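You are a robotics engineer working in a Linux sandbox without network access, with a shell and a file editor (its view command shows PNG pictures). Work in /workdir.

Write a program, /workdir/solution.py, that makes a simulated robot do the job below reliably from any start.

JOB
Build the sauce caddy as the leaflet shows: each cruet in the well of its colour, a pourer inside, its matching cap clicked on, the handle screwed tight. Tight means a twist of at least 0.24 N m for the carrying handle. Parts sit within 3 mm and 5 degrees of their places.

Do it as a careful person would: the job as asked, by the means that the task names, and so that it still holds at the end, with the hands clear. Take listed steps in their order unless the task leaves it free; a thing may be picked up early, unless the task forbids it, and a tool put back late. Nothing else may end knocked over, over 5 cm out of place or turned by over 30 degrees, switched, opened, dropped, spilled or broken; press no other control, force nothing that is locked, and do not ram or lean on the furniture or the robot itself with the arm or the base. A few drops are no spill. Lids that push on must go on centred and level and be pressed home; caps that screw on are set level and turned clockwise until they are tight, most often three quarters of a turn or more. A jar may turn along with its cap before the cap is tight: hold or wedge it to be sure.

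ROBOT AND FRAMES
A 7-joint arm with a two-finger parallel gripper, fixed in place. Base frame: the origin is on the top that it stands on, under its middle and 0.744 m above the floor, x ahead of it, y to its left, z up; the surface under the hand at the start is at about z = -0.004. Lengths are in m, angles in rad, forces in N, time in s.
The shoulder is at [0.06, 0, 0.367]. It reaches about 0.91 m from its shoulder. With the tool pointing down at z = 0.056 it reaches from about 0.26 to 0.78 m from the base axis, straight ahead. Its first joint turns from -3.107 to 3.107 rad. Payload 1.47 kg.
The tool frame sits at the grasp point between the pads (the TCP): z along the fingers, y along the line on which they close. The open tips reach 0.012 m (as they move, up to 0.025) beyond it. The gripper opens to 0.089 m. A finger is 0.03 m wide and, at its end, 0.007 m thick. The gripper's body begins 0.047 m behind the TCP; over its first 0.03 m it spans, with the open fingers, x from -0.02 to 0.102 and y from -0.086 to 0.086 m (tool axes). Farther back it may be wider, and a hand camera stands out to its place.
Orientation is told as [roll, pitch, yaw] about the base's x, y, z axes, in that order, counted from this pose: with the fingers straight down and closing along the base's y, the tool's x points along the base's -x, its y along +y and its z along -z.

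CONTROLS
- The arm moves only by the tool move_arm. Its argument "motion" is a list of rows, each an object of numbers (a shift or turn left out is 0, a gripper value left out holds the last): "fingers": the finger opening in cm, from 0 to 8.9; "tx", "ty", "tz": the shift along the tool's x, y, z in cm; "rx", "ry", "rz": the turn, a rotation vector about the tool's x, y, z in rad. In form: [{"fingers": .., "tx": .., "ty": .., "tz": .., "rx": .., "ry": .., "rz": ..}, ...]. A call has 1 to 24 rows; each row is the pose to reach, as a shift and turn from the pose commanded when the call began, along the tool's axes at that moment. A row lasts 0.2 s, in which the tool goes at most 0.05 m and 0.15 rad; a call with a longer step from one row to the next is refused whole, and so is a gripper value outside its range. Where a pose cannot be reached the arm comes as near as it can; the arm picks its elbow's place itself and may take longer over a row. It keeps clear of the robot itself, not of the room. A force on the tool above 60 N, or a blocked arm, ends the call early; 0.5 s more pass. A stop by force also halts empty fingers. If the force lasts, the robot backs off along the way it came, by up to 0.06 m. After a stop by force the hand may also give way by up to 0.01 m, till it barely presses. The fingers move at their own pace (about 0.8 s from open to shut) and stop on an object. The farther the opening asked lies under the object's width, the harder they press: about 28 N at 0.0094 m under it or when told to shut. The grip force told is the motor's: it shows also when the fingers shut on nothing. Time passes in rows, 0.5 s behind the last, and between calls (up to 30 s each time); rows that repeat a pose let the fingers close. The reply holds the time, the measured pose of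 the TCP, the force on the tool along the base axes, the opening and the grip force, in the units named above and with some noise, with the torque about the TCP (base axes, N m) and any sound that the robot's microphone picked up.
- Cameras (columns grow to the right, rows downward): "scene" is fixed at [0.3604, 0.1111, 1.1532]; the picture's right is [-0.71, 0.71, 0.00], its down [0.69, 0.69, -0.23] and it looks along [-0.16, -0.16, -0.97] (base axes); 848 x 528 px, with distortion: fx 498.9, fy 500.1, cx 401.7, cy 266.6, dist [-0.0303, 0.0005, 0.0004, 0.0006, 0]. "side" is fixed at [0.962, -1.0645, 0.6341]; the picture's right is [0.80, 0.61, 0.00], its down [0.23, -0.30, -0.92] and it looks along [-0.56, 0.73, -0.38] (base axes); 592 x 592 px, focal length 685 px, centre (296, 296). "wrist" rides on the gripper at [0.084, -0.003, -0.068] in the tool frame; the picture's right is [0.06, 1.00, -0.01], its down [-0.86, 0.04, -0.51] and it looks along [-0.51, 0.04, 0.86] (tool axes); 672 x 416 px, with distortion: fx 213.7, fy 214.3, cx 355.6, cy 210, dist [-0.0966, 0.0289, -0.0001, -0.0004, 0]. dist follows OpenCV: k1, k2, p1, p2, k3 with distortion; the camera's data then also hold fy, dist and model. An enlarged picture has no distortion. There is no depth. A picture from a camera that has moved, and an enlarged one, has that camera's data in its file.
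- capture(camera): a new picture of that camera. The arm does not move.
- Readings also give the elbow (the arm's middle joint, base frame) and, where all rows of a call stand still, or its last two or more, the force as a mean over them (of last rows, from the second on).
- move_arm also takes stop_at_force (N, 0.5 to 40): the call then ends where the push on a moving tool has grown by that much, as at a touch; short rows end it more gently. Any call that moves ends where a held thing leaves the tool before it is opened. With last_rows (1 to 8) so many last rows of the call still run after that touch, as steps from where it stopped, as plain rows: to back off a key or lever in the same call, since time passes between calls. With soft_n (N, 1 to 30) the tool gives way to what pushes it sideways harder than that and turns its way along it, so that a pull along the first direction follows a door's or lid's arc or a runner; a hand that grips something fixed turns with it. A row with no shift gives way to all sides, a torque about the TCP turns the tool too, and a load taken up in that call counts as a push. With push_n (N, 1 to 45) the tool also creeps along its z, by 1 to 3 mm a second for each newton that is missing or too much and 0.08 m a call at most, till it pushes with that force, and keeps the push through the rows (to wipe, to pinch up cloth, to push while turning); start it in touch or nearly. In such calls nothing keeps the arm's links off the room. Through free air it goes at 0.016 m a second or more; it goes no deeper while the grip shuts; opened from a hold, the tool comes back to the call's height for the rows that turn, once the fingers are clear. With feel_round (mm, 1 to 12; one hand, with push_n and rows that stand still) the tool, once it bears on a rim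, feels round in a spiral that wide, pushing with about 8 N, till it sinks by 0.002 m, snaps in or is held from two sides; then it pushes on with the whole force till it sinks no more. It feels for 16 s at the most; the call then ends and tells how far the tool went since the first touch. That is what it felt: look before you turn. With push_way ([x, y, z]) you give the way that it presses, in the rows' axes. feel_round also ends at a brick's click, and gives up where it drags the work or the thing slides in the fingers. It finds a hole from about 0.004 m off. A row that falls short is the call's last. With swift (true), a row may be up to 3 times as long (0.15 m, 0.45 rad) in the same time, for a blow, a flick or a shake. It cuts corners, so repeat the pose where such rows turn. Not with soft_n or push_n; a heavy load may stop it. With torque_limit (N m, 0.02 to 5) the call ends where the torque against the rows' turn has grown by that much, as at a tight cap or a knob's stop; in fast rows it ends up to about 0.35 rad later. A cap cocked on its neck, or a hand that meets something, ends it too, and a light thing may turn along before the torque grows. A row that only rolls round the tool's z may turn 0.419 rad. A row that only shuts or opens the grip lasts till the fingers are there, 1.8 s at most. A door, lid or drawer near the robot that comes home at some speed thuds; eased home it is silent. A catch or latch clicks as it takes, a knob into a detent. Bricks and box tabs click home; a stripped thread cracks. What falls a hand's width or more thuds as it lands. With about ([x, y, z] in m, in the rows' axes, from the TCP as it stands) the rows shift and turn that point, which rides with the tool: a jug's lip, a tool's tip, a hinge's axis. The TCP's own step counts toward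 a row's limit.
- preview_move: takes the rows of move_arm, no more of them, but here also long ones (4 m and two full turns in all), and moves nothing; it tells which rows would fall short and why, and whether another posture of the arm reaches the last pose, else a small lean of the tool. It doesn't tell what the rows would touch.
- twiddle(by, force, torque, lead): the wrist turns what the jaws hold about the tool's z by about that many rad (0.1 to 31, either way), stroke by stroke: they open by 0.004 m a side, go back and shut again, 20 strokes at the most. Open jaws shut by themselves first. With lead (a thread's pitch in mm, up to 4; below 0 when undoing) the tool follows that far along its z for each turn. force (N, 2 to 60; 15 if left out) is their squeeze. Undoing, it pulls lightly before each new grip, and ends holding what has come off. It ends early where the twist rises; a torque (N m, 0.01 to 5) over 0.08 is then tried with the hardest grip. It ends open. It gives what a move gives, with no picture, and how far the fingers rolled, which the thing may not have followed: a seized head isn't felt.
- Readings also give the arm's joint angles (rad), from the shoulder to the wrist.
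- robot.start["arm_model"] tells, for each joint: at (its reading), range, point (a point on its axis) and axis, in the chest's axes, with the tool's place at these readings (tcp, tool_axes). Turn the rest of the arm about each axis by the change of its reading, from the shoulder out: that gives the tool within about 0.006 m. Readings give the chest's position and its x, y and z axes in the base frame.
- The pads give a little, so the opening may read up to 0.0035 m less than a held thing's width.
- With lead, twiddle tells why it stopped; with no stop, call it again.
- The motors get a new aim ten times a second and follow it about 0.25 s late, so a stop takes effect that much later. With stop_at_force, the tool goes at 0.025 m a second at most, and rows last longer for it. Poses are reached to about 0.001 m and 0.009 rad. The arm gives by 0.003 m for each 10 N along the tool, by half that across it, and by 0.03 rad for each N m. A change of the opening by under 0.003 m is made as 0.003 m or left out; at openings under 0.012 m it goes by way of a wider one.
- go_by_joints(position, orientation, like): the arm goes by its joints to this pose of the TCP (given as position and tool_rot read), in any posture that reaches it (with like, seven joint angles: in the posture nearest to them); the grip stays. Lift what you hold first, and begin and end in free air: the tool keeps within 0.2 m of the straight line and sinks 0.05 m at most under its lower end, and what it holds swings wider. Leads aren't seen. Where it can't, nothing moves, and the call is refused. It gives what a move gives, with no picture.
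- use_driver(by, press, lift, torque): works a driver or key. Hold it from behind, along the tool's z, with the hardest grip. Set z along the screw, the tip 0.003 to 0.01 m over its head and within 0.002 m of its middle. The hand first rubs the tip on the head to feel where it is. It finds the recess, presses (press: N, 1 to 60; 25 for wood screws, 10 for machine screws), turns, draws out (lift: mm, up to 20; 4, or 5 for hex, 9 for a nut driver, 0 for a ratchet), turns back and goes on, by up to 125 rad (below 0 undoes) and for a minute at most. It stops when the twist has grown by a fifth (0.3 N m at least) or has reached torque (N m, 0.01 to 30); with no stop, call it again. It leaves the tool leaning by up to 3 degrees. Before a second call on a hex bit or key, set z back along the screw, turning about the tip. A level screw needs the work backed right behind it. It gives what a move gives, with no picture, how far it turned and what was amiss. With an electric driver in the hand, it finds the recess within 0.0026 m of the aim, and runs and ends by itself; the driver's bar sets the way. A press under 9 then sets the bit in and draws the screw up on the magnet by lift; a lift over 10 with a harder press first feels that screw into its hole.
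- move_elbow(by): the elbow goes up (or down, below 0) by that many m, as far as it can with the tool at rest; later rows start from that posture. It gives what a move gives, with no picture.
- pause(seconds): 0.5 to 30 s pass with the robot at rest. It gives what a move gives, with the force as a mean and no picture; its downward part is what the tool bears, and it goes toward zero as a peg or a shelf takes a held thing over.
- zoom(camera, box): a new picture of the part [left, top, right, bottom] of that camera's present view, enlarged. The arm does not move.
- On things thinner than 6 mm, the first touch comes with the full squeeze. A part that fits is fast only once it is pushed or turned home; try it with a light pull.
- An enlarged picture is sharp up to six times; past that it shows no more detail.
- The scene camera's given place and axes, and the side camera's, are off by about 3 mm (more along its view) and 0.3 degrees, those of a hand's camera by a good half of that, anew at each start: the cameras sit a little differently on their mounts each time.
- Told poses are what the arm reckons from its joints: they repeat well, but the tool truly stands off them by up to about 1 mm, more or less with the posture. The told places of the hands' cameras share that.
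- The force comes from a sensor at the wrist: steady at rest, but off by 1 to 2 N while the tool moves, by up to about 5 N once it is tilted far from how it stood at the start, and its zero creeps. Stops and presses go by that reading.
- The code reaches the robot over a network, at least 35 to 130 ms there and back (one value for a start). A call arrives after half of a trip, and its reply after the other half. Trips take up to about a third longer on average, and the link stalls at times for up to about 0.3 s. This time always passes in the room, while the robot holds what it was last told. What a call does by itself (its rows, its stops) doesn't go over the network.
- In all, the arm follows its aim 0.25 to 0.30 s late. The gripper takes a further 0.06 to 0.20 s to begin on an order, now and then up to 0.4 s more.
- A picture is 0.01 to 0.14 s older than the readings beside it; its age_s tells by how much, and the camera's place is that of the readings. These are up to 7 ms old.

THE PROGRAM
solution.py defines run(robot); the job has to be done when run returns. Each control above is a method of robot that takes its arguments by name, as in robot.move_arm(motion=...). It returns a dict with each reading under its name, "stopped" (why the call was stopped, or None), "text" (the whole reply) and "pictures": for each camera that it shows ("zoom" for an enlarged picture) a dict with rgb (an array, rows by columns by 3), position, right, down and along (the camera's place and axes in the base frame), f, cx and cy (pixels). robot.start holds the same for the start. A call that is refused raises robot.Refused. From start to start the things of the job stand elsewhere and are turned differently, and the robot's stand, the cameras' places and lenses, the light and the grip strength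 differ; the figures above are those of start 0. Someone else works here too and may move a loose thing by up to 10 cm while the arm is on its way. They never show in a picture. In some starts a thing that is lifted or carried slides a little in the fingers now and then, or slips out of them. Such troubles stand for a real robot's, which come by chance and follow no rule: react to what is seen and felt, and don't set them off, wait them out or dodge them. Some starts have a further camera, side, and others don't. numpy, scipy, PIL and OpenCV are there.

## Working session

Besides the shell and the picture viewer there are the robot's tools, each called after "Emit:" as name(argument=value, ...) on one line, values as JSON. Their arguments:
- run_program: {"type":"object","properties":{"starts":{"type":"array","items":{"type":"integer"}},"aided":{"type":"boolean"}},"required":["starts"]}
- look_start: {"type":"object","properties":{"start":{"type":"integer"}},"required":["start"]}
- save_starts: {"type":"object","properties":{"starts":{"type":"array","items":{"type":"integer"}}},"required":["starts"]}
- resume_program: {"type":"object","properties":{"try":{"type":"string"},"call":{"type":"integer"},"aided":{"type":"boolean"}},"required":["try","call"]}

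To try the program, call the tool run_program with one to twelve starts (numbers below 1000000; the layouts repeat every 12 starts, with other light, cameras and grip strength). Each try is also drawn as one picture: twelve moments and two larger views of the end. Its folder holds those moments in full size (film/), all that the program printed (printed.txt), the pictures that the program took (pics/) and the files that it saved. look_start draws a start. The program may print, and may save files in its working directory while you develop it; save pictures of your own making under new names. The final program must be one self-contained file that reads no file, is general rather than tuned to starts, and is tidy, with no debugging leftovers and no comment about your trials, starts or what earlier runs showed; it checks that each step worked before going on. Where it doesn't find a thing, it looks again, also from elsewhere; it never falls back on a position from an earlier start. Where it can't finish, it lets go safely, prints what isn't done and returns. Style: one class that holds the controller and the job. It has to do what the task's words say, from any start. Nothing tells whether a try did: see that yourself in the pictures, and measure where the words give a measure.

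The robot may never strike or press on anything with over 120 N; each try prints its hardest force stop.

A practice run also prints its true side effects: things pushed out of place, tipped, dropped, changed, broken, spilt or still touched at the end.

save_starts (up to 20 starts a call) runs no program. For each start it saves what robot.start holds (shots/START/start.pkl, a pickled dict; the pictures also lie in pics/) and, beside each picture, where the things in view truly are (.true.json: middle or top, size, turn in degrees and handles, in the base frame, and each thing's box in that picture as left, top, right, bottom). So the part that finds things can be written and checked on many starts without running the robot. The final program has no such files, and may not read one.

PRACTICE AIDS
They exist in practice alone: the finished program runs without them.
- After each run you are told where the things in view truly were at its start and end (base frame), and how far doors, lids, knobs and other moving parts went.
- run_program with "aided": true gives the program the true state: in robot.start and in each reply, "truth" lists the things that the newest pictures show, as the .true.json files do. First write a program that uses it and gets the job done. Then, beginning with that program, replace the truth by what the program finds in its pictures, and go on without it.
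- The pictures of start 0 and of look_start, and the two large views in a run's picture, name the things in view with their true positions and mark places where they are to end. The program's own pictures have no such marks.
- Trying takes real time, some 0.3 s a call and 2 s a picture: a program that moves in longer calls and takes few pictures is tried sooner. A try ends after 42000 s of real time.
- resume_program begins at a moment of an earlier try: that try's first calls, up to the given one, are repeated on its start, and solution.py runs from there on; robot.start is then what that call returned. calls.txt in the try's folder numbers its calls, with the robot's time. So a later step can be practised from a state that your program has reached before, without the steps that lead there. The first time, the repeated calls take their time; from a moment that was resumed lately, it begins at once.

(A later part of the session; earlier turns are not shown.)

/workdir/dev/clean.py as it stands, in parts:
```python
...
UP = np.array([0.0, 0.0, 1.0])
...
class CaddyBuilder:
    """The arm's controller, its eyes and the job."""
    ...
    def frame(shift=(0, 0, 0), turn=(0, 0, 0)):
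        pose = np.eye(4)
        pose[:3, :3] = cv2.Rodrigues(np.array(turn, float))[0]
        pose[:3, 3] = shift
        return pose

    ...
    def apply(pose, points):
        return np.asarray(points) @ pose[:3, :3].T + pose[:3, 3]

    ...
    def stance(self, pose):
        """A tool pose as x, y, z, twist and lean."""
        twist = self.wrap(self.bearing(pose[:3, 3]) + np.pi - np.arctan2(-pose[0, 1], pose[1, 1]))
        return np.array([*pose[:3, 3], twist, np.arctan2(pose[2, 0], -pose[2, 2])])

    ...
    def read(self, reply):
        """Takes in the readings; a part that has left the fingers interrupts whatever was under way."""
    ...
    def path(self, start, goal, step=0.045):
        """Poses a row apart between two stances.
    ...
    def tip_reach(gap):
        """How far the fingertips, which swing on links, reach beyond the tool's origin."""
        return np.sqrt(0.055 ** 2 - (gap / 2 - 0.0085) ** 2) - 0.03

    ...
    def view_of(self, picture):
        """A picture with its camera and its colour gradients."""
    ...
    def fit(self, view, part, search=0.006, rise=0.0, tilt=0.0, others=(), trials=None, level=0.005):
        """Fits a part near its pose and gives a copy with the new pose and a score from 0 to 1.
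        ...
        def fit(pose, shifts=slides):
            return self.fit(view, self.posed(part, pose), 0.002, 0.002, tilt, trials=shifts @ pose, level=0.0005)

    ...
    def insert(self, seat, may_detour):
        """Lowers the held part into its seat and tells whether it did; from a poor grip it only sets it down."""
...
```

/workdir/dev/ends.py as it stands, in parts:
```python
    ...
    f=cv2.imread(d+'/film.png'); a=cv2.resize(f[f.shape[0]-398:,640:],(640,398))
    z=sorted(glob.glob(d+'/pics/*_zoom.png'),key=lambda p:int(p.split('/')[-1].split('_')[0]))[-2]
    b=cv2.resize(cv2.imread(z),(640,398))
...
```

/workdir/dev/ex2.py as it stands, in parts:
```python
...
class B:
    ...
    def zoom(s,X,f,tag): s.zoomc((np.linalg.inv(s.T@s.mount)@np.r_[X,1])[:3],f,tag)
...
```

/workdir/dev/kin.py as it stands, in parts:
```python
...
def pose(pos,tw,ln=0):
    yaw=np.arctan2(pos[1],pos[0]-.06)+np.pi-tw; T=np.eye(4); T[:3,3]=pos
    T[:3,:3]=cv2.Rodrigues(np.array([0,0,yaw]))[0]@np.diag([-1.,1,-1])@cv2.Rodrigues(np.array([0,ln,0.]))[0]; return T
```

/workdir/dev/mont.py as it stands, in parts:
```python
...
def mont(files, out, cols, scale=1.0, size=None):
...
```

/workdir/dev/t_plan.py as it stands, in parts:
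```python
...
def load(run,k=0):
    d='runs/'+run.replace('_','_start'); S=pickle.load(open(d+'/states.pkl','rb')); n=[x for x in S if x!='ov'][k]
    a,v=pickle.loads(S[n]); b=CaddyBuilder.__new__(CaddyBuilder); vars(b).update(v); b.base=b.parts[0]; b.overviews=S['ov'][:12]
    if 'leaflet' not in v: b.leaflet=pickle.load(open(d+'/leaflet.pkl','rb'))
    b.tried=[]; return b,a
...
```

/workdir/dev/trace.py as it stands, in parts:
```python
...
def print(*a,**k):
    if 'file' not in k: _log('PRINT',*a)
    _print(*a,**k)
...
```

View /workdir/runs/041_start604804/film.png

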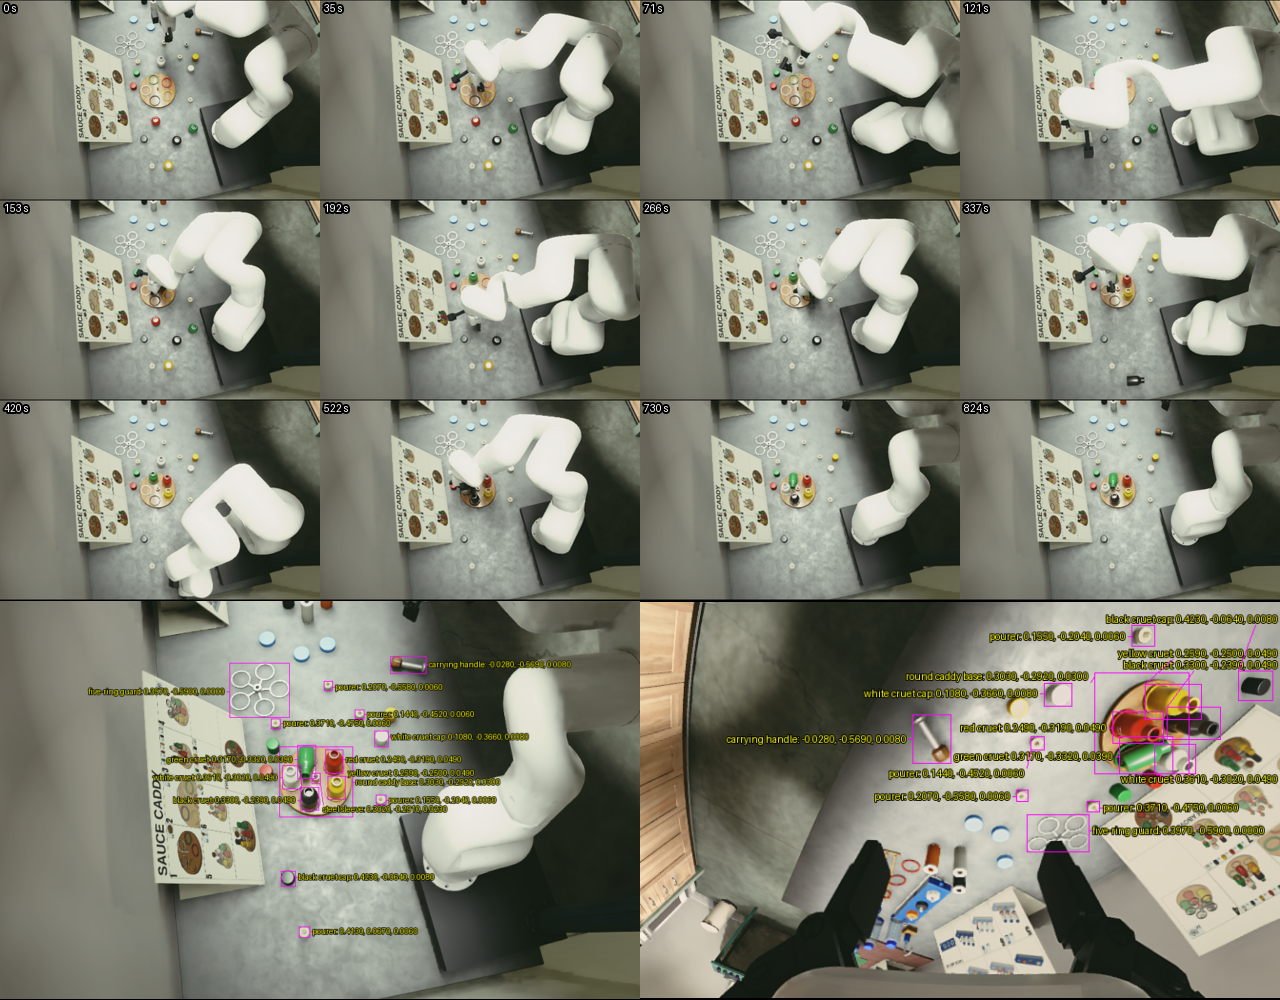

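```bash
cd /workdir && awk '{printf "%s:%s:%s ", $1,$2,substr($4,1,2)} NR%14==0{print ""}' runs/041_start604804/calls.txt | sed -n '10,32p'; ls runs/041_start604804/pics/*zoom.png | sed 's/.*\///; s/_zoom.png//' | tr '\n' ' '; cat dev/mont.py | head -20
```

```text
127:214.3:zo 128:215.3:mo 129:219.4:mo 130:221.3:mo 131:222.4:mo 132:224.1:mo 133:224.1:zo 134:224.4:zo 135:225.5:pr 136:227.2:mo 137:228.8:mo 138:230.6:mo 139:231.8:go 140:231.8:zo 
141:234.0:mo 142:234.1:zo 143:237.2:mo 144:238.4:mo 145:239.7:mo 146:240.9:mo 147:240.9:zo 148:241.4:pr 149:242.6:mo 150:245.1:mo 151:247.1:mo 152:248.2:go 153:250.2:mo 154:251.5:go 
155:253.7:mo 156:254.8:go 157:257.4:mo 158:258.6:go 159:258.7:zo 160:258.9:zo 161:260.0:mo 162:264.1:mo 163:265.9:mo 164:266.9:mo 165:268.5:mo 166:268.6:zo 167:268.9:zo 168:270.0:pr 
169:271.9:mo 170:273.3:mo 171:274.4:go 172:276.2:mo 173:277.4:go 174:277.4:zo 175:279.6:mo 176:279.7:zo 177:282.8:mo 178:284.0:mo 179:285.4:mo 180:286.9:mo 181:287.0:zo 182:287.4:pr 
183:288.5:mo 184:290.1:mo 185:291.5:mo 186:293.9:mo 187:295.1:go 188:295.2:zo 189:295.5:zo 190:296.6:mo 191:300.7:mo 192:301.9:mo 193:303.3:mo 194:303.5:pr 195:305.8:mo 196:307.2:mo 
197:307.2:zo 198:307.6:zo 199:310.4:mo 200:311.7:go 201:311.8:zo 202:315.2:mo 203:315.3:zo 204:318.7:mo 205:318.8:zo 206:322.3:mo 207:322.3:zo 208:330.2:mo 209:330.3:zo 210:330.4:zo 
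211:333.9:mo 212:333.9:zo 213:334.0:zo 214:337.5:mo 215:337.6:zo 216:337.6:zo 217:341.1:mo 218:342.2:go 219:342.3:zo 220:342.4:zo 221:358.2:pr 222:360.4:mo 223:361.6:mo 224:363.2:mo 
225:365.2:go 226:365.3:zo 227:365.6:pr 228:368.0:mo 229:370.2:mo 230:371.4:go 231:371.4:zo 232:371.7:pr 233:374.9:mo 234:376.0:go 235:376.1:zo 236:376.3:pr 237:378.7:mo 238:378.8:zo 
239:383.7:pr 240:390.0:mo 241:393.4:mo 242:394.5:go 243:397.9:mo 244:399.1:go 245:403.3:mo 246:409.1:mo 247:409.9:mo 248:409.9:zo 249:412.7:mo 250:412.8:zo 251:415.4:mo 252:416.6:mo 
253:417.9:mo 254:419.1:mo 255:419.1:zo 256:420.4:pr 257:421.6:mo 258:424.8:mo 259:430.2:mo 260:431.4:mo 261:432.7:go 262:433.8:mo 263:433.8:zo 264:436.5:mo 265:439.3:mo 266:440.5:mo 
267:441.9:mo 268:442.1:pr 269:443.1:mo 270:446.2:mo 271:447.4:go 272:447.5:zo 273:447.7:pr 274:450.6:mo 275:450.6:zo 276:450.9:pr 277:454.7:mo 278:454.8:zo 279:455.0:pr 280:457.2:mo 
281:458.3:go 282:458.4:zo 283:464.7:pr 284:467.9:mo 285:468.0:zo 286:470.2:mo 287:470.3:zo 288:473.4:mo 289:474.6:mo 290:475.9:mo 291:476.9:mo 292:476.9:zo 293:477.5:pr 294:478.5:mo 
295:481.5:mo 296:484.7:mo 297:486.0:go 298:486.1:zo 299:486.5:zo 300:487.6:mo 301:491.7:mo 302:493.6:mo 303:494.6:mo 304:496.2:mo 305:496.3:zo 306:496.6:zo 307:498.5:pr 308:500.1:mo 
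309:501.9:mo 310:502.0:zo 311:504.2:mo 312:504.3:zo 313:507.4:mo 314:508.6:mo 315:510.1:mo 316:511.3:mo 317:512.9:mo 318:513.2:pr 319:514.0:mo 320:515.4:mo 321:516.8:mo 322:516.9:zo 
323:517.2:zo 324:518.3:mo 325:522.3:mo 326:523.7:mo 327:523.8:zo 328:525.5:zo 329:528.8:mo 330:528.9:zo 331:532.3:mo 332:532.4:zo 333:535.9:mo 334:535.9:zo 335:539.4:mo 336:540.4:go 
337:540.5:zo 338:548.0:pr 339:550.4:mo 340:550.5:zo 341:550.8:pr 342:554.6:mo 343:554.7:zo 344:555.0:pr 345:558.2:mo 346:559.3:go 347:559.4:zo 348:559.7:pr 349:560.5:mo 350:564.5:mo 
351:565.3:mo 352:565.4:zo 353:570.3:pr 354:571.8:mo 355:573.0:go 356:573.1:zo 357:573.4:pr 358:574.6:mo 359:578.7:mo 360:579.5:mo 361:579.5:zo 362:579.8:pr 363:583.1:mo 364:584.2:go 
365:584.3:zo 366:584.6:pr 367:587.6:mo 368:587.7:zo 369:593.0:pr 370:594.4:mo 371:595.5:go 372:595.6:zo 373:595.9:pr 374:599.1:mo 375:599.2:zo 376:599.5:pr 377:602.2:mo 378:604.2:mo 
379:604.3:zo 380:604.5:pr 381:605.4:mo 382:609.8:mo 383:610.6:mo 384:610.7:zo 385:617.7:mo 386:618.8:go 387:618.9:zo 388:619.0:zo 389:622.4:mo 390:622.5:zo 391:622.6:zo 392:626.0:mo 
393:626.1:zo 394:626.2:zo 395:629.7:mo 396:630.8:go 397:630.9:zo 398:631.0:zo 399:650.5:mo 400:651.9:mo 401:653.8:go 402:653.8:zo 403:653.9:zo 404:657.4:mo 405:658.5:go 406:658.6:zo 
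407:658.8:zo 408:662.2:mo 409:663.4:go 410:663.5:zo 411:663.6:zo 412:667.1:mo 413:668.3:go 414:668.4:zo 415:668.5:zo 416:691.5:pr 417:693.5:mo 418:693.6:zo 419:694.0:pr 420:696.6:mo 
421:699.7:mo 422:699.7:zo 423:700.1:pr 424:702.4:mo 425:703.5:go 426:705.9:mo 427:706.0:zo 428:706.3:pr 429:709.7:mo 430:712.4:mo 431:712.4:zo 432:718.8:mo 433:721.2:mo 434:723.2:go 
435:725.2:mo 436:726.3:go 437:726.4:zo 438:726.5:zo 439:730.0:mo 440:730.0:zo 441:730.1:zo 442:733.7:mo 443:733.8:zo 444:733.9:zo 445:737.4:mo 446:738.6:go 447:738.7:zo 448:738.8:zo 
007 008 015 017 020 023 026 028 031 036 037 044 045 048 049 056 057 062 063 068 069 079 081 087 093 094 101 102 106 109 114 120 121 128 129 135 137 142 150 151 157 158 165 167 173 186 187 194 195 202 204 210 217 218 227 228 231 233 236 238 240 241 243 244 247 248 251 252 259 264 268 272 283 285 290 299 309 312 315 319 323 325 330 336 337 344 345 349 351 361 362 367 368 370 372 374 377 381 384 388 393 397 403 407 410 414 417 421 427 430 431 433 434 436 437 440 441 446 447 450 451 454 455 458 459 463 467 472 476 482 483 486 487 489 490 493 494 498 504 508 512 515 516 519 520 522 523 526 527 import sys, cv2, numpy as np
def mont(files, out, cols, scale=1.0, size=None):
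    ims=[cv2.imread(f) if isinstance(f,str) else f for f in files]
    if size: ims=[cv2.resize(i,size,interpolation=cv2.INTER_AREA) for i in ims]
    elif scale!=1: ims=[cv2.resize(i,None,fx=scale,fy=scale,interpolation=cv2.INTER_AREA if scale<1 else cv2.INTER_CUBIC) for i in ims]
    h=max(i.shape[0] for i in ims); w=max(i.shape[1] for i in ims)
    rows=(len(ims)+cols-1)//cols
    M=np.zeros((rows*h,cols*w,3),np.uint8)
    for k,i in enumerate(ims):
        M[k//cols*h:k//cols*h+i.shape[0],k%cols*w:k%cols*w+i.shape[1]]=i
    cv2.imwrite(out,M)
if __name__=='__main__':
    mont(sys.argv[4:],sys.argv[1],int(sys.argv[2]),float(sys.argv[3]))
```

View /tmp/ends.png

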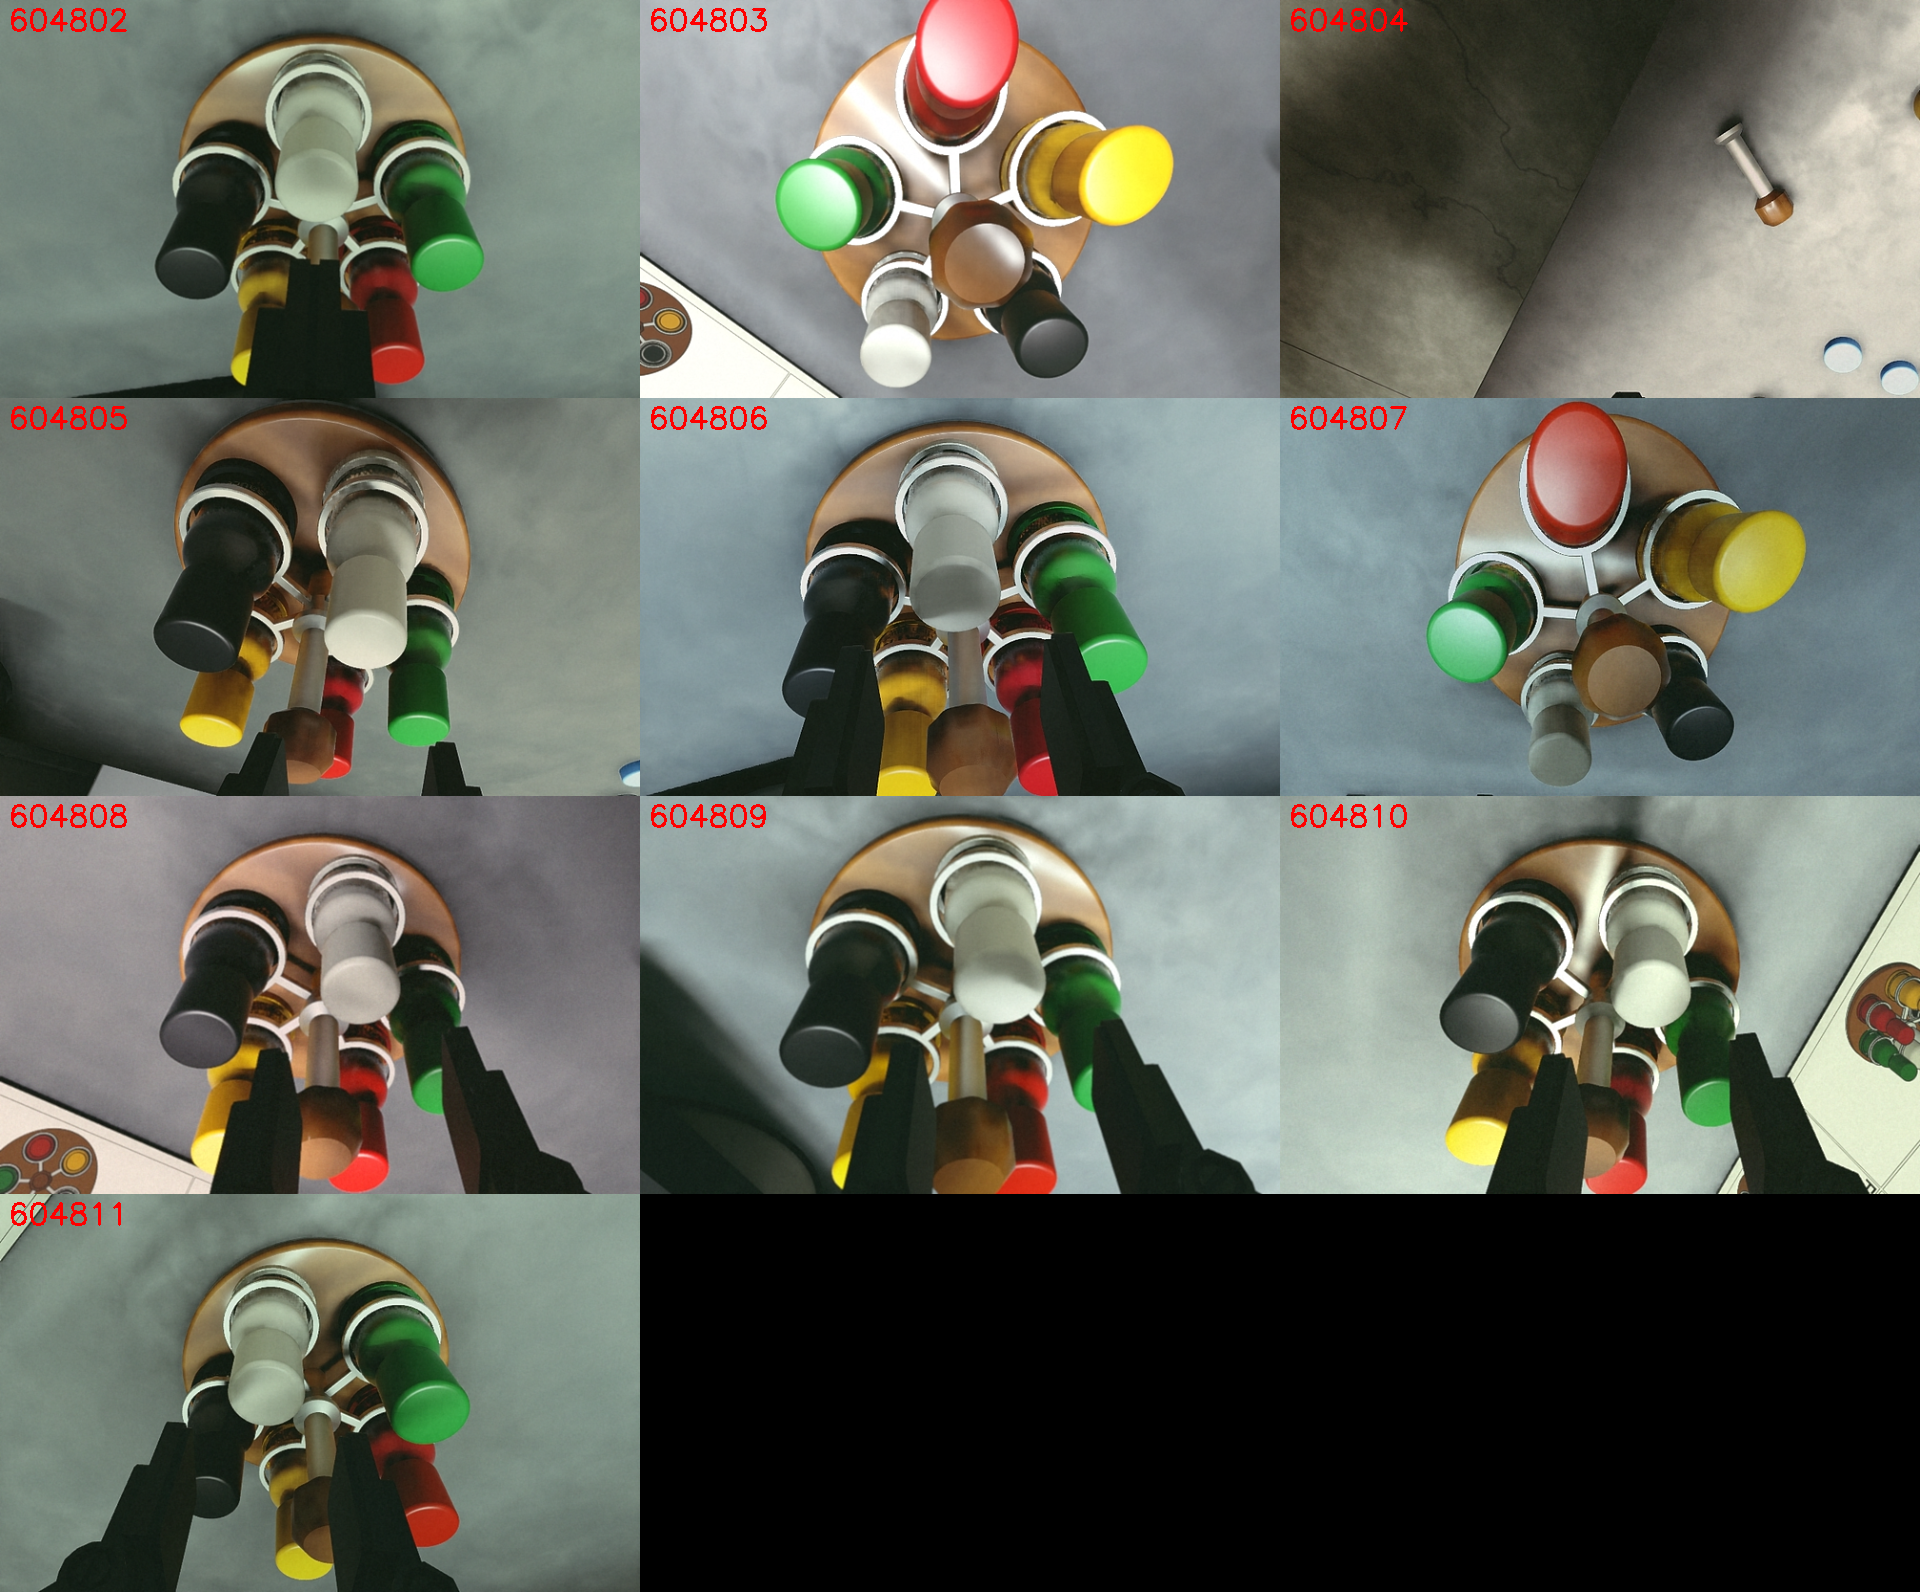

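```bash
cd /workdir && python3 - <<'P'
import cv2,sys
sys.path.insert(0,'dev')
from mont import mont
ims=[]
for n in (204,210,217,218,227,228,344,349,351,361,362,367):
    i=cv2.imread('runs/041_start604804/pics/%03d_zoom.png'%n); cv2.putText(i,str(n),(8,30),0,1,(0,0,255),2); ims.append(i)
mont(ims,'/tmp/v.png',3,0.8)
P
```

```text
(no output)
```

View /tmp/v.png

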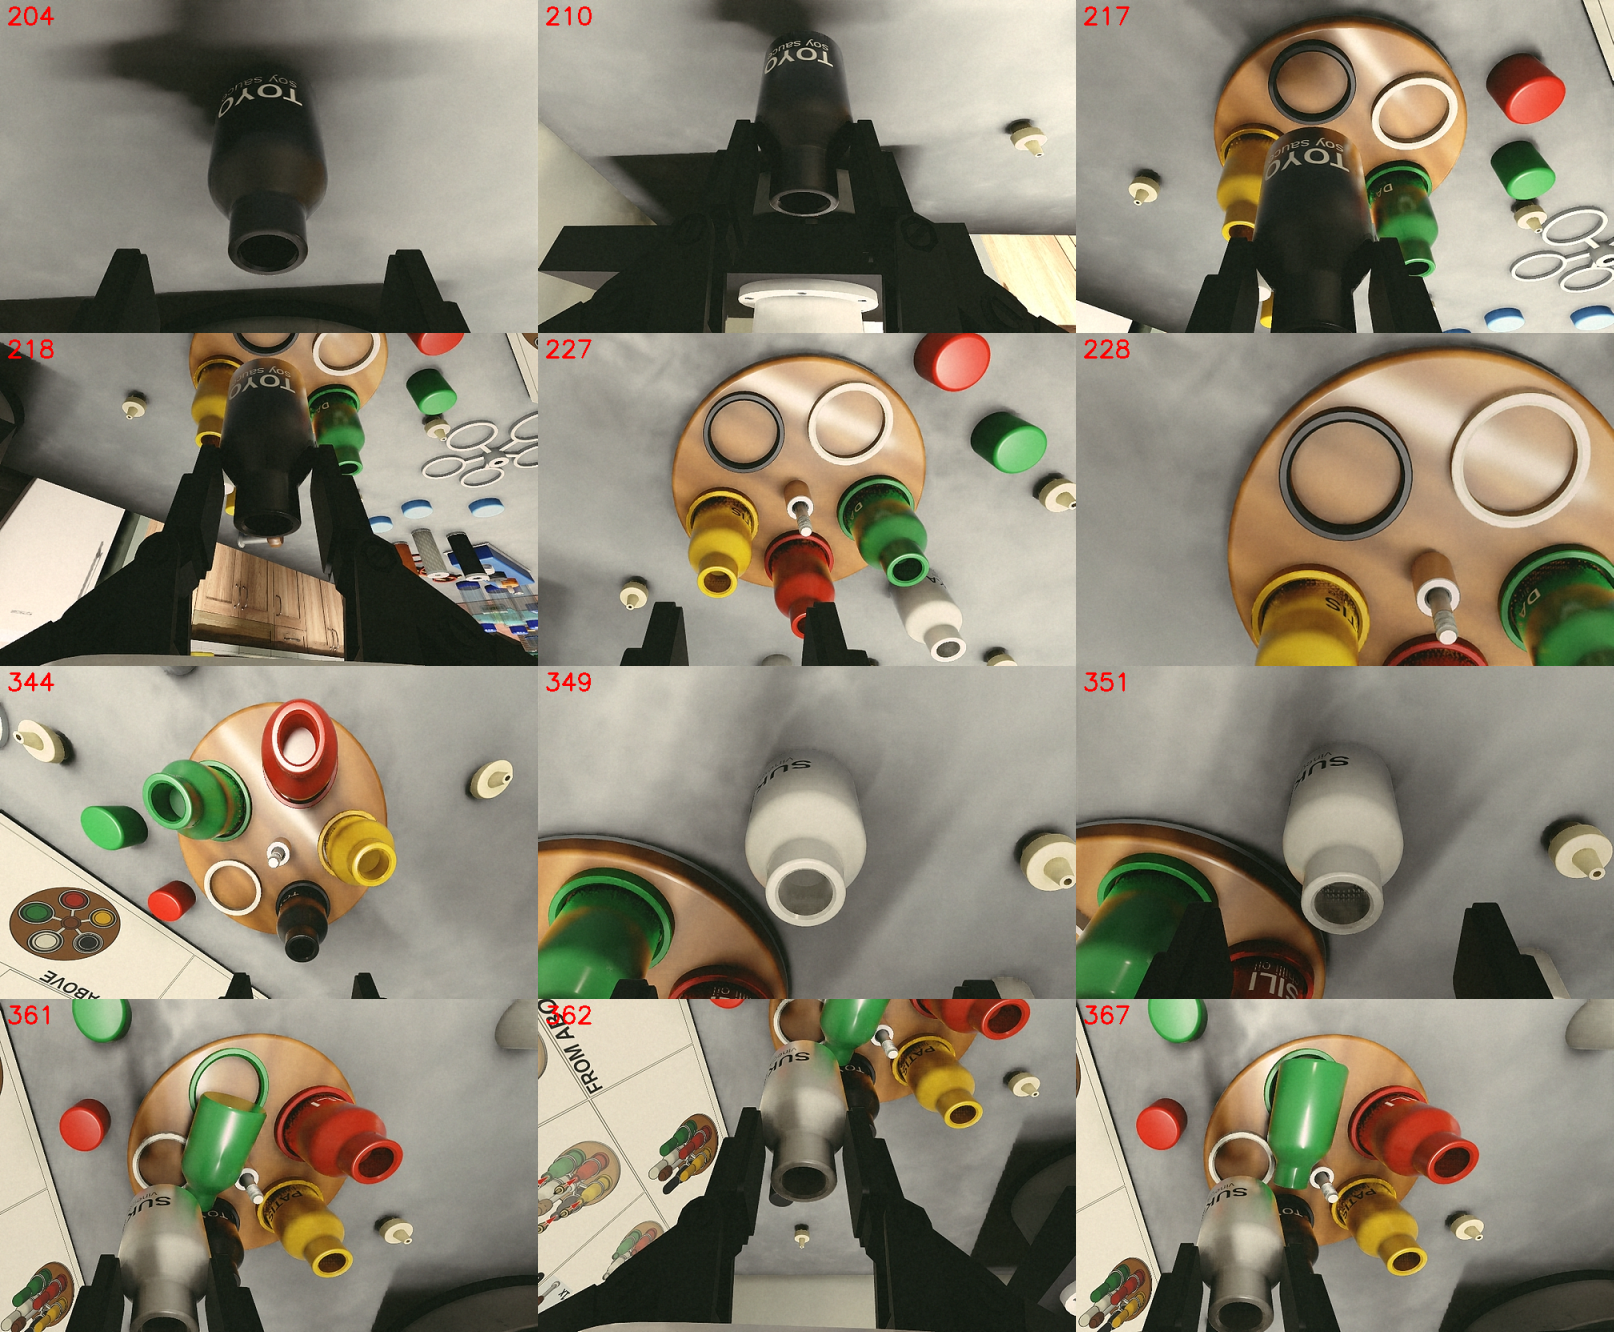

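```bash
cd /workdir && cat > solution.py <<'P'
def run(robot):
    print(robot.start["stopped"], robot.start["text"])
    robot.capture(camera="side")
    robot.capture(camera="wrist")
    robot.zoom(camera="side", box=[200,200,400,400])
P
```

```text
(no output)
```

Emit:
resume_program(try="041_start604804", call=191)

```text
start 604804: the program ran to its end; ended at 301 s after 3 calls; force stops 0; side effects: cruet black is still touched; picture: runs/042_start604804/film.png
truly, at the start (base frame, m): round caddy base middle [0.303, -0.292, 0.03], turned -99.0 degrees; steel sleeve middle [0.089, -0.513, 0.005], turned -5.0 degrees; five-ring guard middle [0.397, -0.59, 0.0], turned 6.0 degrees; white cruet middle [0.251, -0.433, 0.031], turned 65.0 degrees; pourer middle [0.207, -0.558, 0.006], turned -147.0 degrees; black cruet middle [0.275, -0.018, 0.031], turned 98.0 degrees; pourer middle [0.155, -0.204, 0.006], turned 141.0 degrees; yellow cruet middle [0.339, 0.081, 0.031], turned -119.0 degrees; pourer middle [0.413, 0.067, 0.006], turned -86.0 degrees; red cruet middle [0.35, -0.13, 0.031], turned 174.0 degrees; pourer middle [0.371, -0.475, 0.006], turned -15.0 degrees; green cruet middle [0.184, -0.056, 0.031], turned -116.0 degrees; pourer middle [0.144, -0.452, 0.006], turned 26.0 degrees; carrying handle middle [-0.028, -0.569, 0.008], turned 156.0 degrees; white cruet cap middle [0.108, -0.366, 0.008], turned -113.0 degrees; black cruet cap middle [0.423, -0.064, 0.008], turned -51.0 degrees
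truly, at the end (base frame, m): round caddy base middle [0.303, -0.292, 0.03], turned -99.0 degrees; five-ring guard middle [0.397, -0.59, 0.0], turned 6.0 degrees; white cruet middle [0.251, -0.433, 0.031], turned 65.0 degrees; pourer middle [0.207, -0.558, 0.006], turned -147.0 degrees; black cruet middle [0.331, -0.238, 0.049], turned 146.0 degrees; pourer middle [0.155, -0.204, 0.006], turned 141.0 degrees; yellow cruet middle [0.261, -0.249, 0.049], turned 46.0 degrees; pourer middle [0.413, 0.067, 0.006], turned -86.0 degrees; red cruet middle [0.249, -0.319, 0.049], turned -8.0 degrees; pourer middle [0.371, -0.475, 0.006], turned -15.0 degrees; green cruet middle [0.311, -0.352, 0.049], turned -154.0 degrees; pourer middle [0.144, -0.452, 0.006], turned 26.0 degrees; carrying handle middle [-0.028, -0.569, 0.008], turned 156.0 degrees; white cruet cap middle [0.108, -0.366, 0.008], turned -113.0 degrees; black cruet cap middle [0.423, -0.064, 0.008], turned -51.0 degrees; yellow cruet cap middle [0.065, -0.426, 0.008], turned -146.0 degrees
stopped in row 5: the force on the tool changed by as much as was asked; the commanded pose now lies on the row's line, as far along as the tool got time_s: 300.7
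position: [0.331, -0.2385, 0.0845]
tool_rot: [0.0, -0.21, -2.361]
contact_force: [0.4, -0.1, 0.3]
moment: [-0.01, 0.15, -0.01]
grip_width: 0.0415
finger_force: 27.1
joint angles: [-0.274, 0.264, -0.375, 2.602, -0.337, 0.342, -1.098]
elbow: [0.174, -0.052, 0.637]
joints allow a turn about the tool's z of: [5.236, -2.094]
chest position: [-0.0001, -0.0, 0.3669]
chest axes: [[1.0, 0.0, 0.0], [0.0, 1.0, 0.0], [0.0, 0.0, 1.0]]
stopped in row 5: the force on the tool changed by as much as was asked; the commanded pose now lies on the row's line, as far along as the tool got
```

Emit:
resume_program(try="041_start604804", call=315)

```text
start 604804: the program ran to its end; ended at 510 s after 3 calls; force stops 0; side effects: none; picture: runs/043_start604804/film.png
truly, at the start (base frame, m): round caddy base middle [0.303, -0.292, 0.03], turned -99.0 degrees; steel sleeve middle [0.089, -0.513, 0.005], turned -5.0 degrees; five-ring guard middle [0.397, -0.59, 0.0], turned 6.0 degrees; white cruet middle [0.251, -0.433, 0.031], turned 65.0 degrees; pourer middle [0.207, -0.558, 0.006], turned -147.0 degrees; black cruet middle [0.275, -0.018, 0.031], turned 98.0 degrees; pourer middle [0.155, -0.204, 0.006], turned 141.0 degrees; yellow cruet middle [0.339, 0.081, 0.031], turned -119.0 degrees; pourer middle [0.413, 0.067, 0.006], turned -86.0 degrees; red cruet middle [0.35, -0.13, 0.031], turned 174.0 degrees; pourer middle [0.371, -0.475, 0.006], turned -15.0 degrees; green cruet middle [0.184, -0.056, 0.031], turned -116.0 degrees; pourer middle [0.144, -0.452, 0.006], turned 26.0 degrees; carrying handle middle [-0.028, -0.569, 0.008], turned 156.0 degrees; white cruet cap middle [0.108, -0.366, 0.008], turned -113.0 degrees; black cruet cap middle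 [0.423, -0.064, 0.008], turned -51.0 degrees
truly, at the end (base frame, m): round caddy base middle [0.303, -0.292, 0.03], turned -99.0 degrees; steel sleeve middle [0.303, -0.291, 0.023], turned 39.0 degrees; five-ring guard middle [0.397, -0.59, 0.0], turned 6.0 degrees; white cruet middle [0.251, -0.433, 0.031], turned 65.0 degrees; pourer middle [0.207, -0.558, 0.006], turned -147.0 degrees; black cruet middle [0.347, -0.244, 0.058], turned 98.0 degrees; pourer middle [0.155, -0.204, 0.006], turned 141.0 degrees; yellow cruet middle [0.261, -0.249, 0.049], turned 46.0 degrees; pourer middle [0.413, 0.067, 0.006], turned -86.0 degrees; red cruet middle [0.249, -0.319, 0.049], turned -8.0 degrees; pourer middle [0.371, -0.475, 0.006], turned -15.0 degrees; green cruet middle [0.311, -0.352, 0.049], turned -154.0 degrees; pourer middle [0.144, -0.452, 0.006], turned 26.0 degrees; carrying handle middle [-0.028, -0.569, 0.008], turned 156.0 degrees; white cruet cap middle [0.108, -0.366, 0.008], turned -113.0 degrees; black cruet cap middle [0.423, -0.064, 0.008], turned -51.0 degrees
None time_s: 509.5
position: [0.252, -0.4336, 0.1229]
tool_rot: [0.0, 0.007, 1.984]
contact_force: [1.0, -0.3, -0.4]
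moment: [0.05, 0.16, 0.03]
grip_width: 0.0341
finger_force: 0.0
joint angles: [-0.819, 0.384, -0.326, 2.231, 0.23, 0.55, -0.164]
elbow: [0.154, -0.125, 0.62]
joints allow a turn about the tool's z of: [3.84, -3.84]
chest position: [-0.0001, -0.0, 0.3669]
chest axes: [[1.0, 0.0, 0.0], [0.0, 1.0, 0.0], [0.0, 0.0, 1.0]]
```

```bash
cd /workdir && cp dev/final_041.py solution.py && cat dev/slides.py dev/t_grip.py; python3 dev/slides.py 2>&1 | tail -30; cat runs/041_start604804/pics/210_zoom.json; cat runs/041_start604804/pics/000_wrist.json; grep -h "GRIP" runs/0[23]*/log.txt | awk '{gsub(/[\[\],]/,""); if ($9<-7) print $5,$6,$9}' | sort | awk '{printf "%s %.2f %.0f; ",$1,$2,$3}'
```

```text
import re,glob,sys,numpy as np
pat=re.compile(r'fit view(\d+) (\w+) +([\d.]+) shown [\d.]+ d (\[.*?\]) rot (\[.*?\])')
for f in sorted(sum((glob.glob(f'/workdir/runs/{b}_*/log.txt') for b in sys.argv[1:]),[])):
    L=open(f).read().split('\n')
    for i in range(1,len(L)-3):
        a,b,c,z=pat.search(L[i]),pat.search(L[i+1]),pat.search(L[i+2]),pat.search(L[i-1])
        if a and b and not z and a[1]==b[1] and a[2]==b[2] and not(c and c[2]==a[2]):
            w=max((a,b),key=lambda m:float(m[3])); d,r=np.array(eval(w[4])),np.array(eval(w[5]))
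            if np.linalg.norm(r)>.045 or abs(d[2])>2.5:
                sh=[x for x in L[i:i+40] if 'SHORT' in x or 'PRINT' in x][:1]
                print(f.split('/')[-2].replace('start',''),w[1],w[2],a[3],b[3],'xy %.1f z %.1f rot %.2f'%(np.hypot(*d[:2]),d[2],np.linalg.norm(r)),sh[0].split()[-1] if sh else '')
import sys; sys.path.insert(0,'dev')
from v import *
import v as V
for run in sys.argv[1:]:
    Vs=views(run); grip=None; last=None
    for n,d in enumerate(Vs):
        h=[p for p in d['parts'] if p[3]]
        if not h: grip=None; continue
        old=[f for f in d['fits'] if f[0]==h[0][0]]
        if not old: continue
        b,v=state(run,n); part=b.held
        first=grip is None
        if first: g0=b.grip.copy()
        else: b.grip=grip; part.pose=b.tool@grip
        sc=[]; f0=b.fit
        def ff(*a,**k):
            r=f0(*a,**k); sc.append(r.score); return r
        b.fit=ff
        b.check_grip(v); grip=b.grip
        og=np.linalg.inv(b.tool)@max(old,key=lambda f:f[3])[2]
        s=lambda g:'%5.1f %5.1f %5.1f r%5.2f'%(*((g-g0)[:3,3]*1e3),b.upright_lean(g)-b.upright_lean(g0))
        k=len(sc)//2
        print(run,n,'%-7s'%part.kind,'1st' if first else '2nd','%.2f %.2f'%(max(sc[:k]),max(sc[k:])),'new',s(grip),' old',s(og),flush=True)
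    V._C.clear()
{"position": [0.3833, -0.029, 0.1546], "right": [-0.1176, -0.9925, -0.0311], "down": [-0.7328, 0.0655, 0.6772], "along": [-0.6702, 0.1025, -0.7351], "f": 339.3, "cx": 320.8, "cy": 93.0, "age_s": 0.094}{"position": [0.1346, -0.4484, 0.3446], "right": [0.0287, 0.999, -0.0341], "down": [0.8539, -0.0067, 0.5204], "along": [0.5197, -0.0441, -0.8532], "f": 205.9, "cx": 332.4, "cy": 201.7, "fy": 206.1, "dist": [-0.076, 0.0043, 0.0016, -0.0001, 0], "model": "radial", "age_s": 0.086}cruet 0.25 -17; 
```

Emit:
save_starts(starts=[604804])

```text
shots/604804: start.pkl, pics/000_scene.true.json, pics/000_wrist.true.json, pics/000_side.true.json
```

```bash
cd /workdir && python3 - <<'P'
import re,glob,numpy as np,collections
H=collections.defaultdict(list)
for f in sorted(glob.glob('runs/0[234]*/log.txt')):
    for m in re.finditer(r'GRIP view(\d+) (\w+) ([\d.]+) \[(\S+), (\S+), (\S+)\] (\S+)',open(f).read()):
        H[m[2]].append((float(m[3]),float(m[6]),f.split('/')[1].replace('start',''),int(m[1]),float(m[7])))
for k,v in H.items():
    s=np.array([x[0] for x in v]); z=np.array([x[1] for x in v])
    print(k,len(v),'score pct',np.percentile(s,[0,1,5,50]).round(2),'z hist',np.histogram(z,[-30,-14,-10,-7,-4,-2,2,30])[0])
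    print('   ',[(x[2],x[3],round(x[0],2),round(x[1],1)) for x in v if x[1]<-7 or x[0]<0.4][:30])
P
cat dev/common.py | head -30
```

```text
sleeve 26 score pct [0.67 0.68 0.71 0.77] z hist [ 0  0  0  0  0 25  1]
    []
cruet 177 score pct [0.25 0.55 0.59 0.69] z hist [  1   0   0   2   3 170   1]
    [('030_7208', 45, 0.25, -16.7)]
guard 25 score pct [0.78 0.78 0.79 0.83] z hist [ 0  0  0  0  0 25  0]
    []
handle 42 score pct [0.58 0.58 0.62 0.69] z hist [ 0  0  0  0  1 41  0]
    []
pourer 170 score pct [0.5  0.5  0.55 0.66] z hist [  0   0   0   0   0 170   0]
    []
cap 176 score pct [0.5  0.52 0.56 0.65] z hist [  0   0   0   0   0 174   2]
    []
import json,pickle,os,sys,glob,numpy as np,cv2
sys.path.insert(0,'/workdir/dev'); sys.path.insert(0,'/workdir')
from mont import mont
def shot(s): return pickle.load(open(f'/workdir/shots/{s}/start.pkl','rb'))
def truth(s):
    seen={}
    for f in glob.glob(f'/workdir/shots/{s}/pics/*.true.json'):
        for t in json.load(open(f))['things']: seen[(t['name'],tuple(t['centre']))]=t
    return list(seen.values())
def loadpic(f):
    p=json.load(open(f[:-4]+'.json'))
    for k in ('position','right','down','along','dist'):
        if k in p: p[k]=np.array(p[k],float)
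    p['rgb']=cv2.imread(f)[:,:,::-1].copy()
    return p
def proj(p,X):
    X=np.asarray(X,float)-p['position']
    z=X@p['along']; x=X@p['right']/z; y=X@p['down']/z
    if 'dist' in p:
        k1,k2,p1,p2,k3=p['dist']; r=x*x+y*y; g=1+r*(k1+r*(k2+r*k3))
        x,y=x*g+2*p1*x*y+p2*(r+2*x*x),y*g+p1*(r+2*y*y)+2*p2*x*y
    return np.stack([p['f']*x+p['cx'],p.get('fy',p['f'])*y+p['cy']],-1)
def ortho(p,z,x0=-.3,x1=.8,y0=-.8,y1=.7,res=.002):
    xs=np.arange(x1,x0,-res); ys=np.arange(y1,y0,-res)
    X=np.stack(np.broadcast_arrays(xs[:,None],ys[None,:],z),-1)
    uv=proj(p,X).astype(np.float32)
    return cv2.remap(p['rgb'][:,:,::-1],uv[...,0],uv[...,1],cv2.INTER_LINEAR)
ALL=sorted((int(s) for s in os.listdir('/workdir/shots')),key=lambda s:(s%12,s))
```

```bash
cd /workdir && cat > dev/t_slide.py <<'P'
import sys; sys.path.insert(0,'dev')
from v import *
import json
st=pickle.load(open('shots/604804/start.pkl','rb'))
b=CaddyBuilder(SimpleNamespace(start=st,Refused=Exception)); b.log=lambda *a:None
mount=np.linalg.inv(b.tool)@b.first_view.told
ims=[]
for n in (135,165,194,210,218,330,337,362):
    p=json.load(open(f'runs/041_start604804/pics/{n}_zoom.json')); p['rgb']=cv2.imread(f'runs/041_start604804/pics/{n}_zoom.png')[:,:,::-1]
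    told=np.eye(4); told[:3]=np.column_stack([p[k] for k in('right','down','along','position')])
    b.tool=told@np.linalg.inv(mount); b.gap=.0415; b.scale=1.035
    v=b.view_of(p); s=b.stance(b.tool)
    tip=b.apply(b.tool,(0,0,b.tip_reach(.043)))
    res=[]
    for h in np.arange(20,60,2):
      for dx in (-4,0,4):
        part=SimpleNamespace(kind='cruet',pose=b.frame(tip-h*1e-3*UP+dx*1e-3*b.tool[:3,0]))
        f=b.fit(v,part,0.003,0.002,0.03); res.append((f.score,(tip-f.pose[:3,3])[2]*1e3,np.arccos(f.pose[2,2]),f))
    res.sort(key=lambda r:-r[0]); print(n,s,[tuple(np.round(r[:3],2).tolist()) for r in res[:3]])
P
python3 dev/t_slide.py
```

```text
135 [ 0.348 -0.13   0.144 -0.453 -0.001] [(0.21, 20.07, 0.0), (0.2, 24.16, 0.01), (0.2, 26.0, 0.0)]
165 [0.34  0.081 0.144 1.656 0.001] [(0.21, 42.24, 0.01), (0.21, 20.02, 0.0), (0.21, 27.65, 0.01)]
194 [ 0.26  -0.247  0.152 -2.398  0.013] [(0.27, 28.44, 0.01), (0.24, 24.61, 0.01), (0.22, 22.45, 0.0)]
210 [ 0.282 -0.017  0.105  0.006 -0.197] [(0.68, 46.22, 0.02), (0.52, 44.08, 0.01), (0.49, 50.14, 0.02)]
218 [ 0.332 -0.238  0.168 -1.501 -0.208] [(0.65, 46.1, 0.01), (0.6, 46.24, 0.02), (0.53, 44.1, 0.01)]
330 [ 0.371 -0.003  0.104  0.603  0.   ] [(0.61, 23.83, 0.01), (0.58, 23.9, 0.01), (0.58, 23.58, 0.01)]
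337 [ 0.329 -0.238  0.17   1.647 -0.011] [(0.59, 23.97, 0.01), (0.58, 23.99, 0.01), (0.54, 24.1, 0.02)]
362 [ 0.363 -0.302  0.169  0.903  0.005] [(0.69, 48.94, 0.0), (0.69, 48.7, 0.0), (0.68, 48.52, 0.01)]
```

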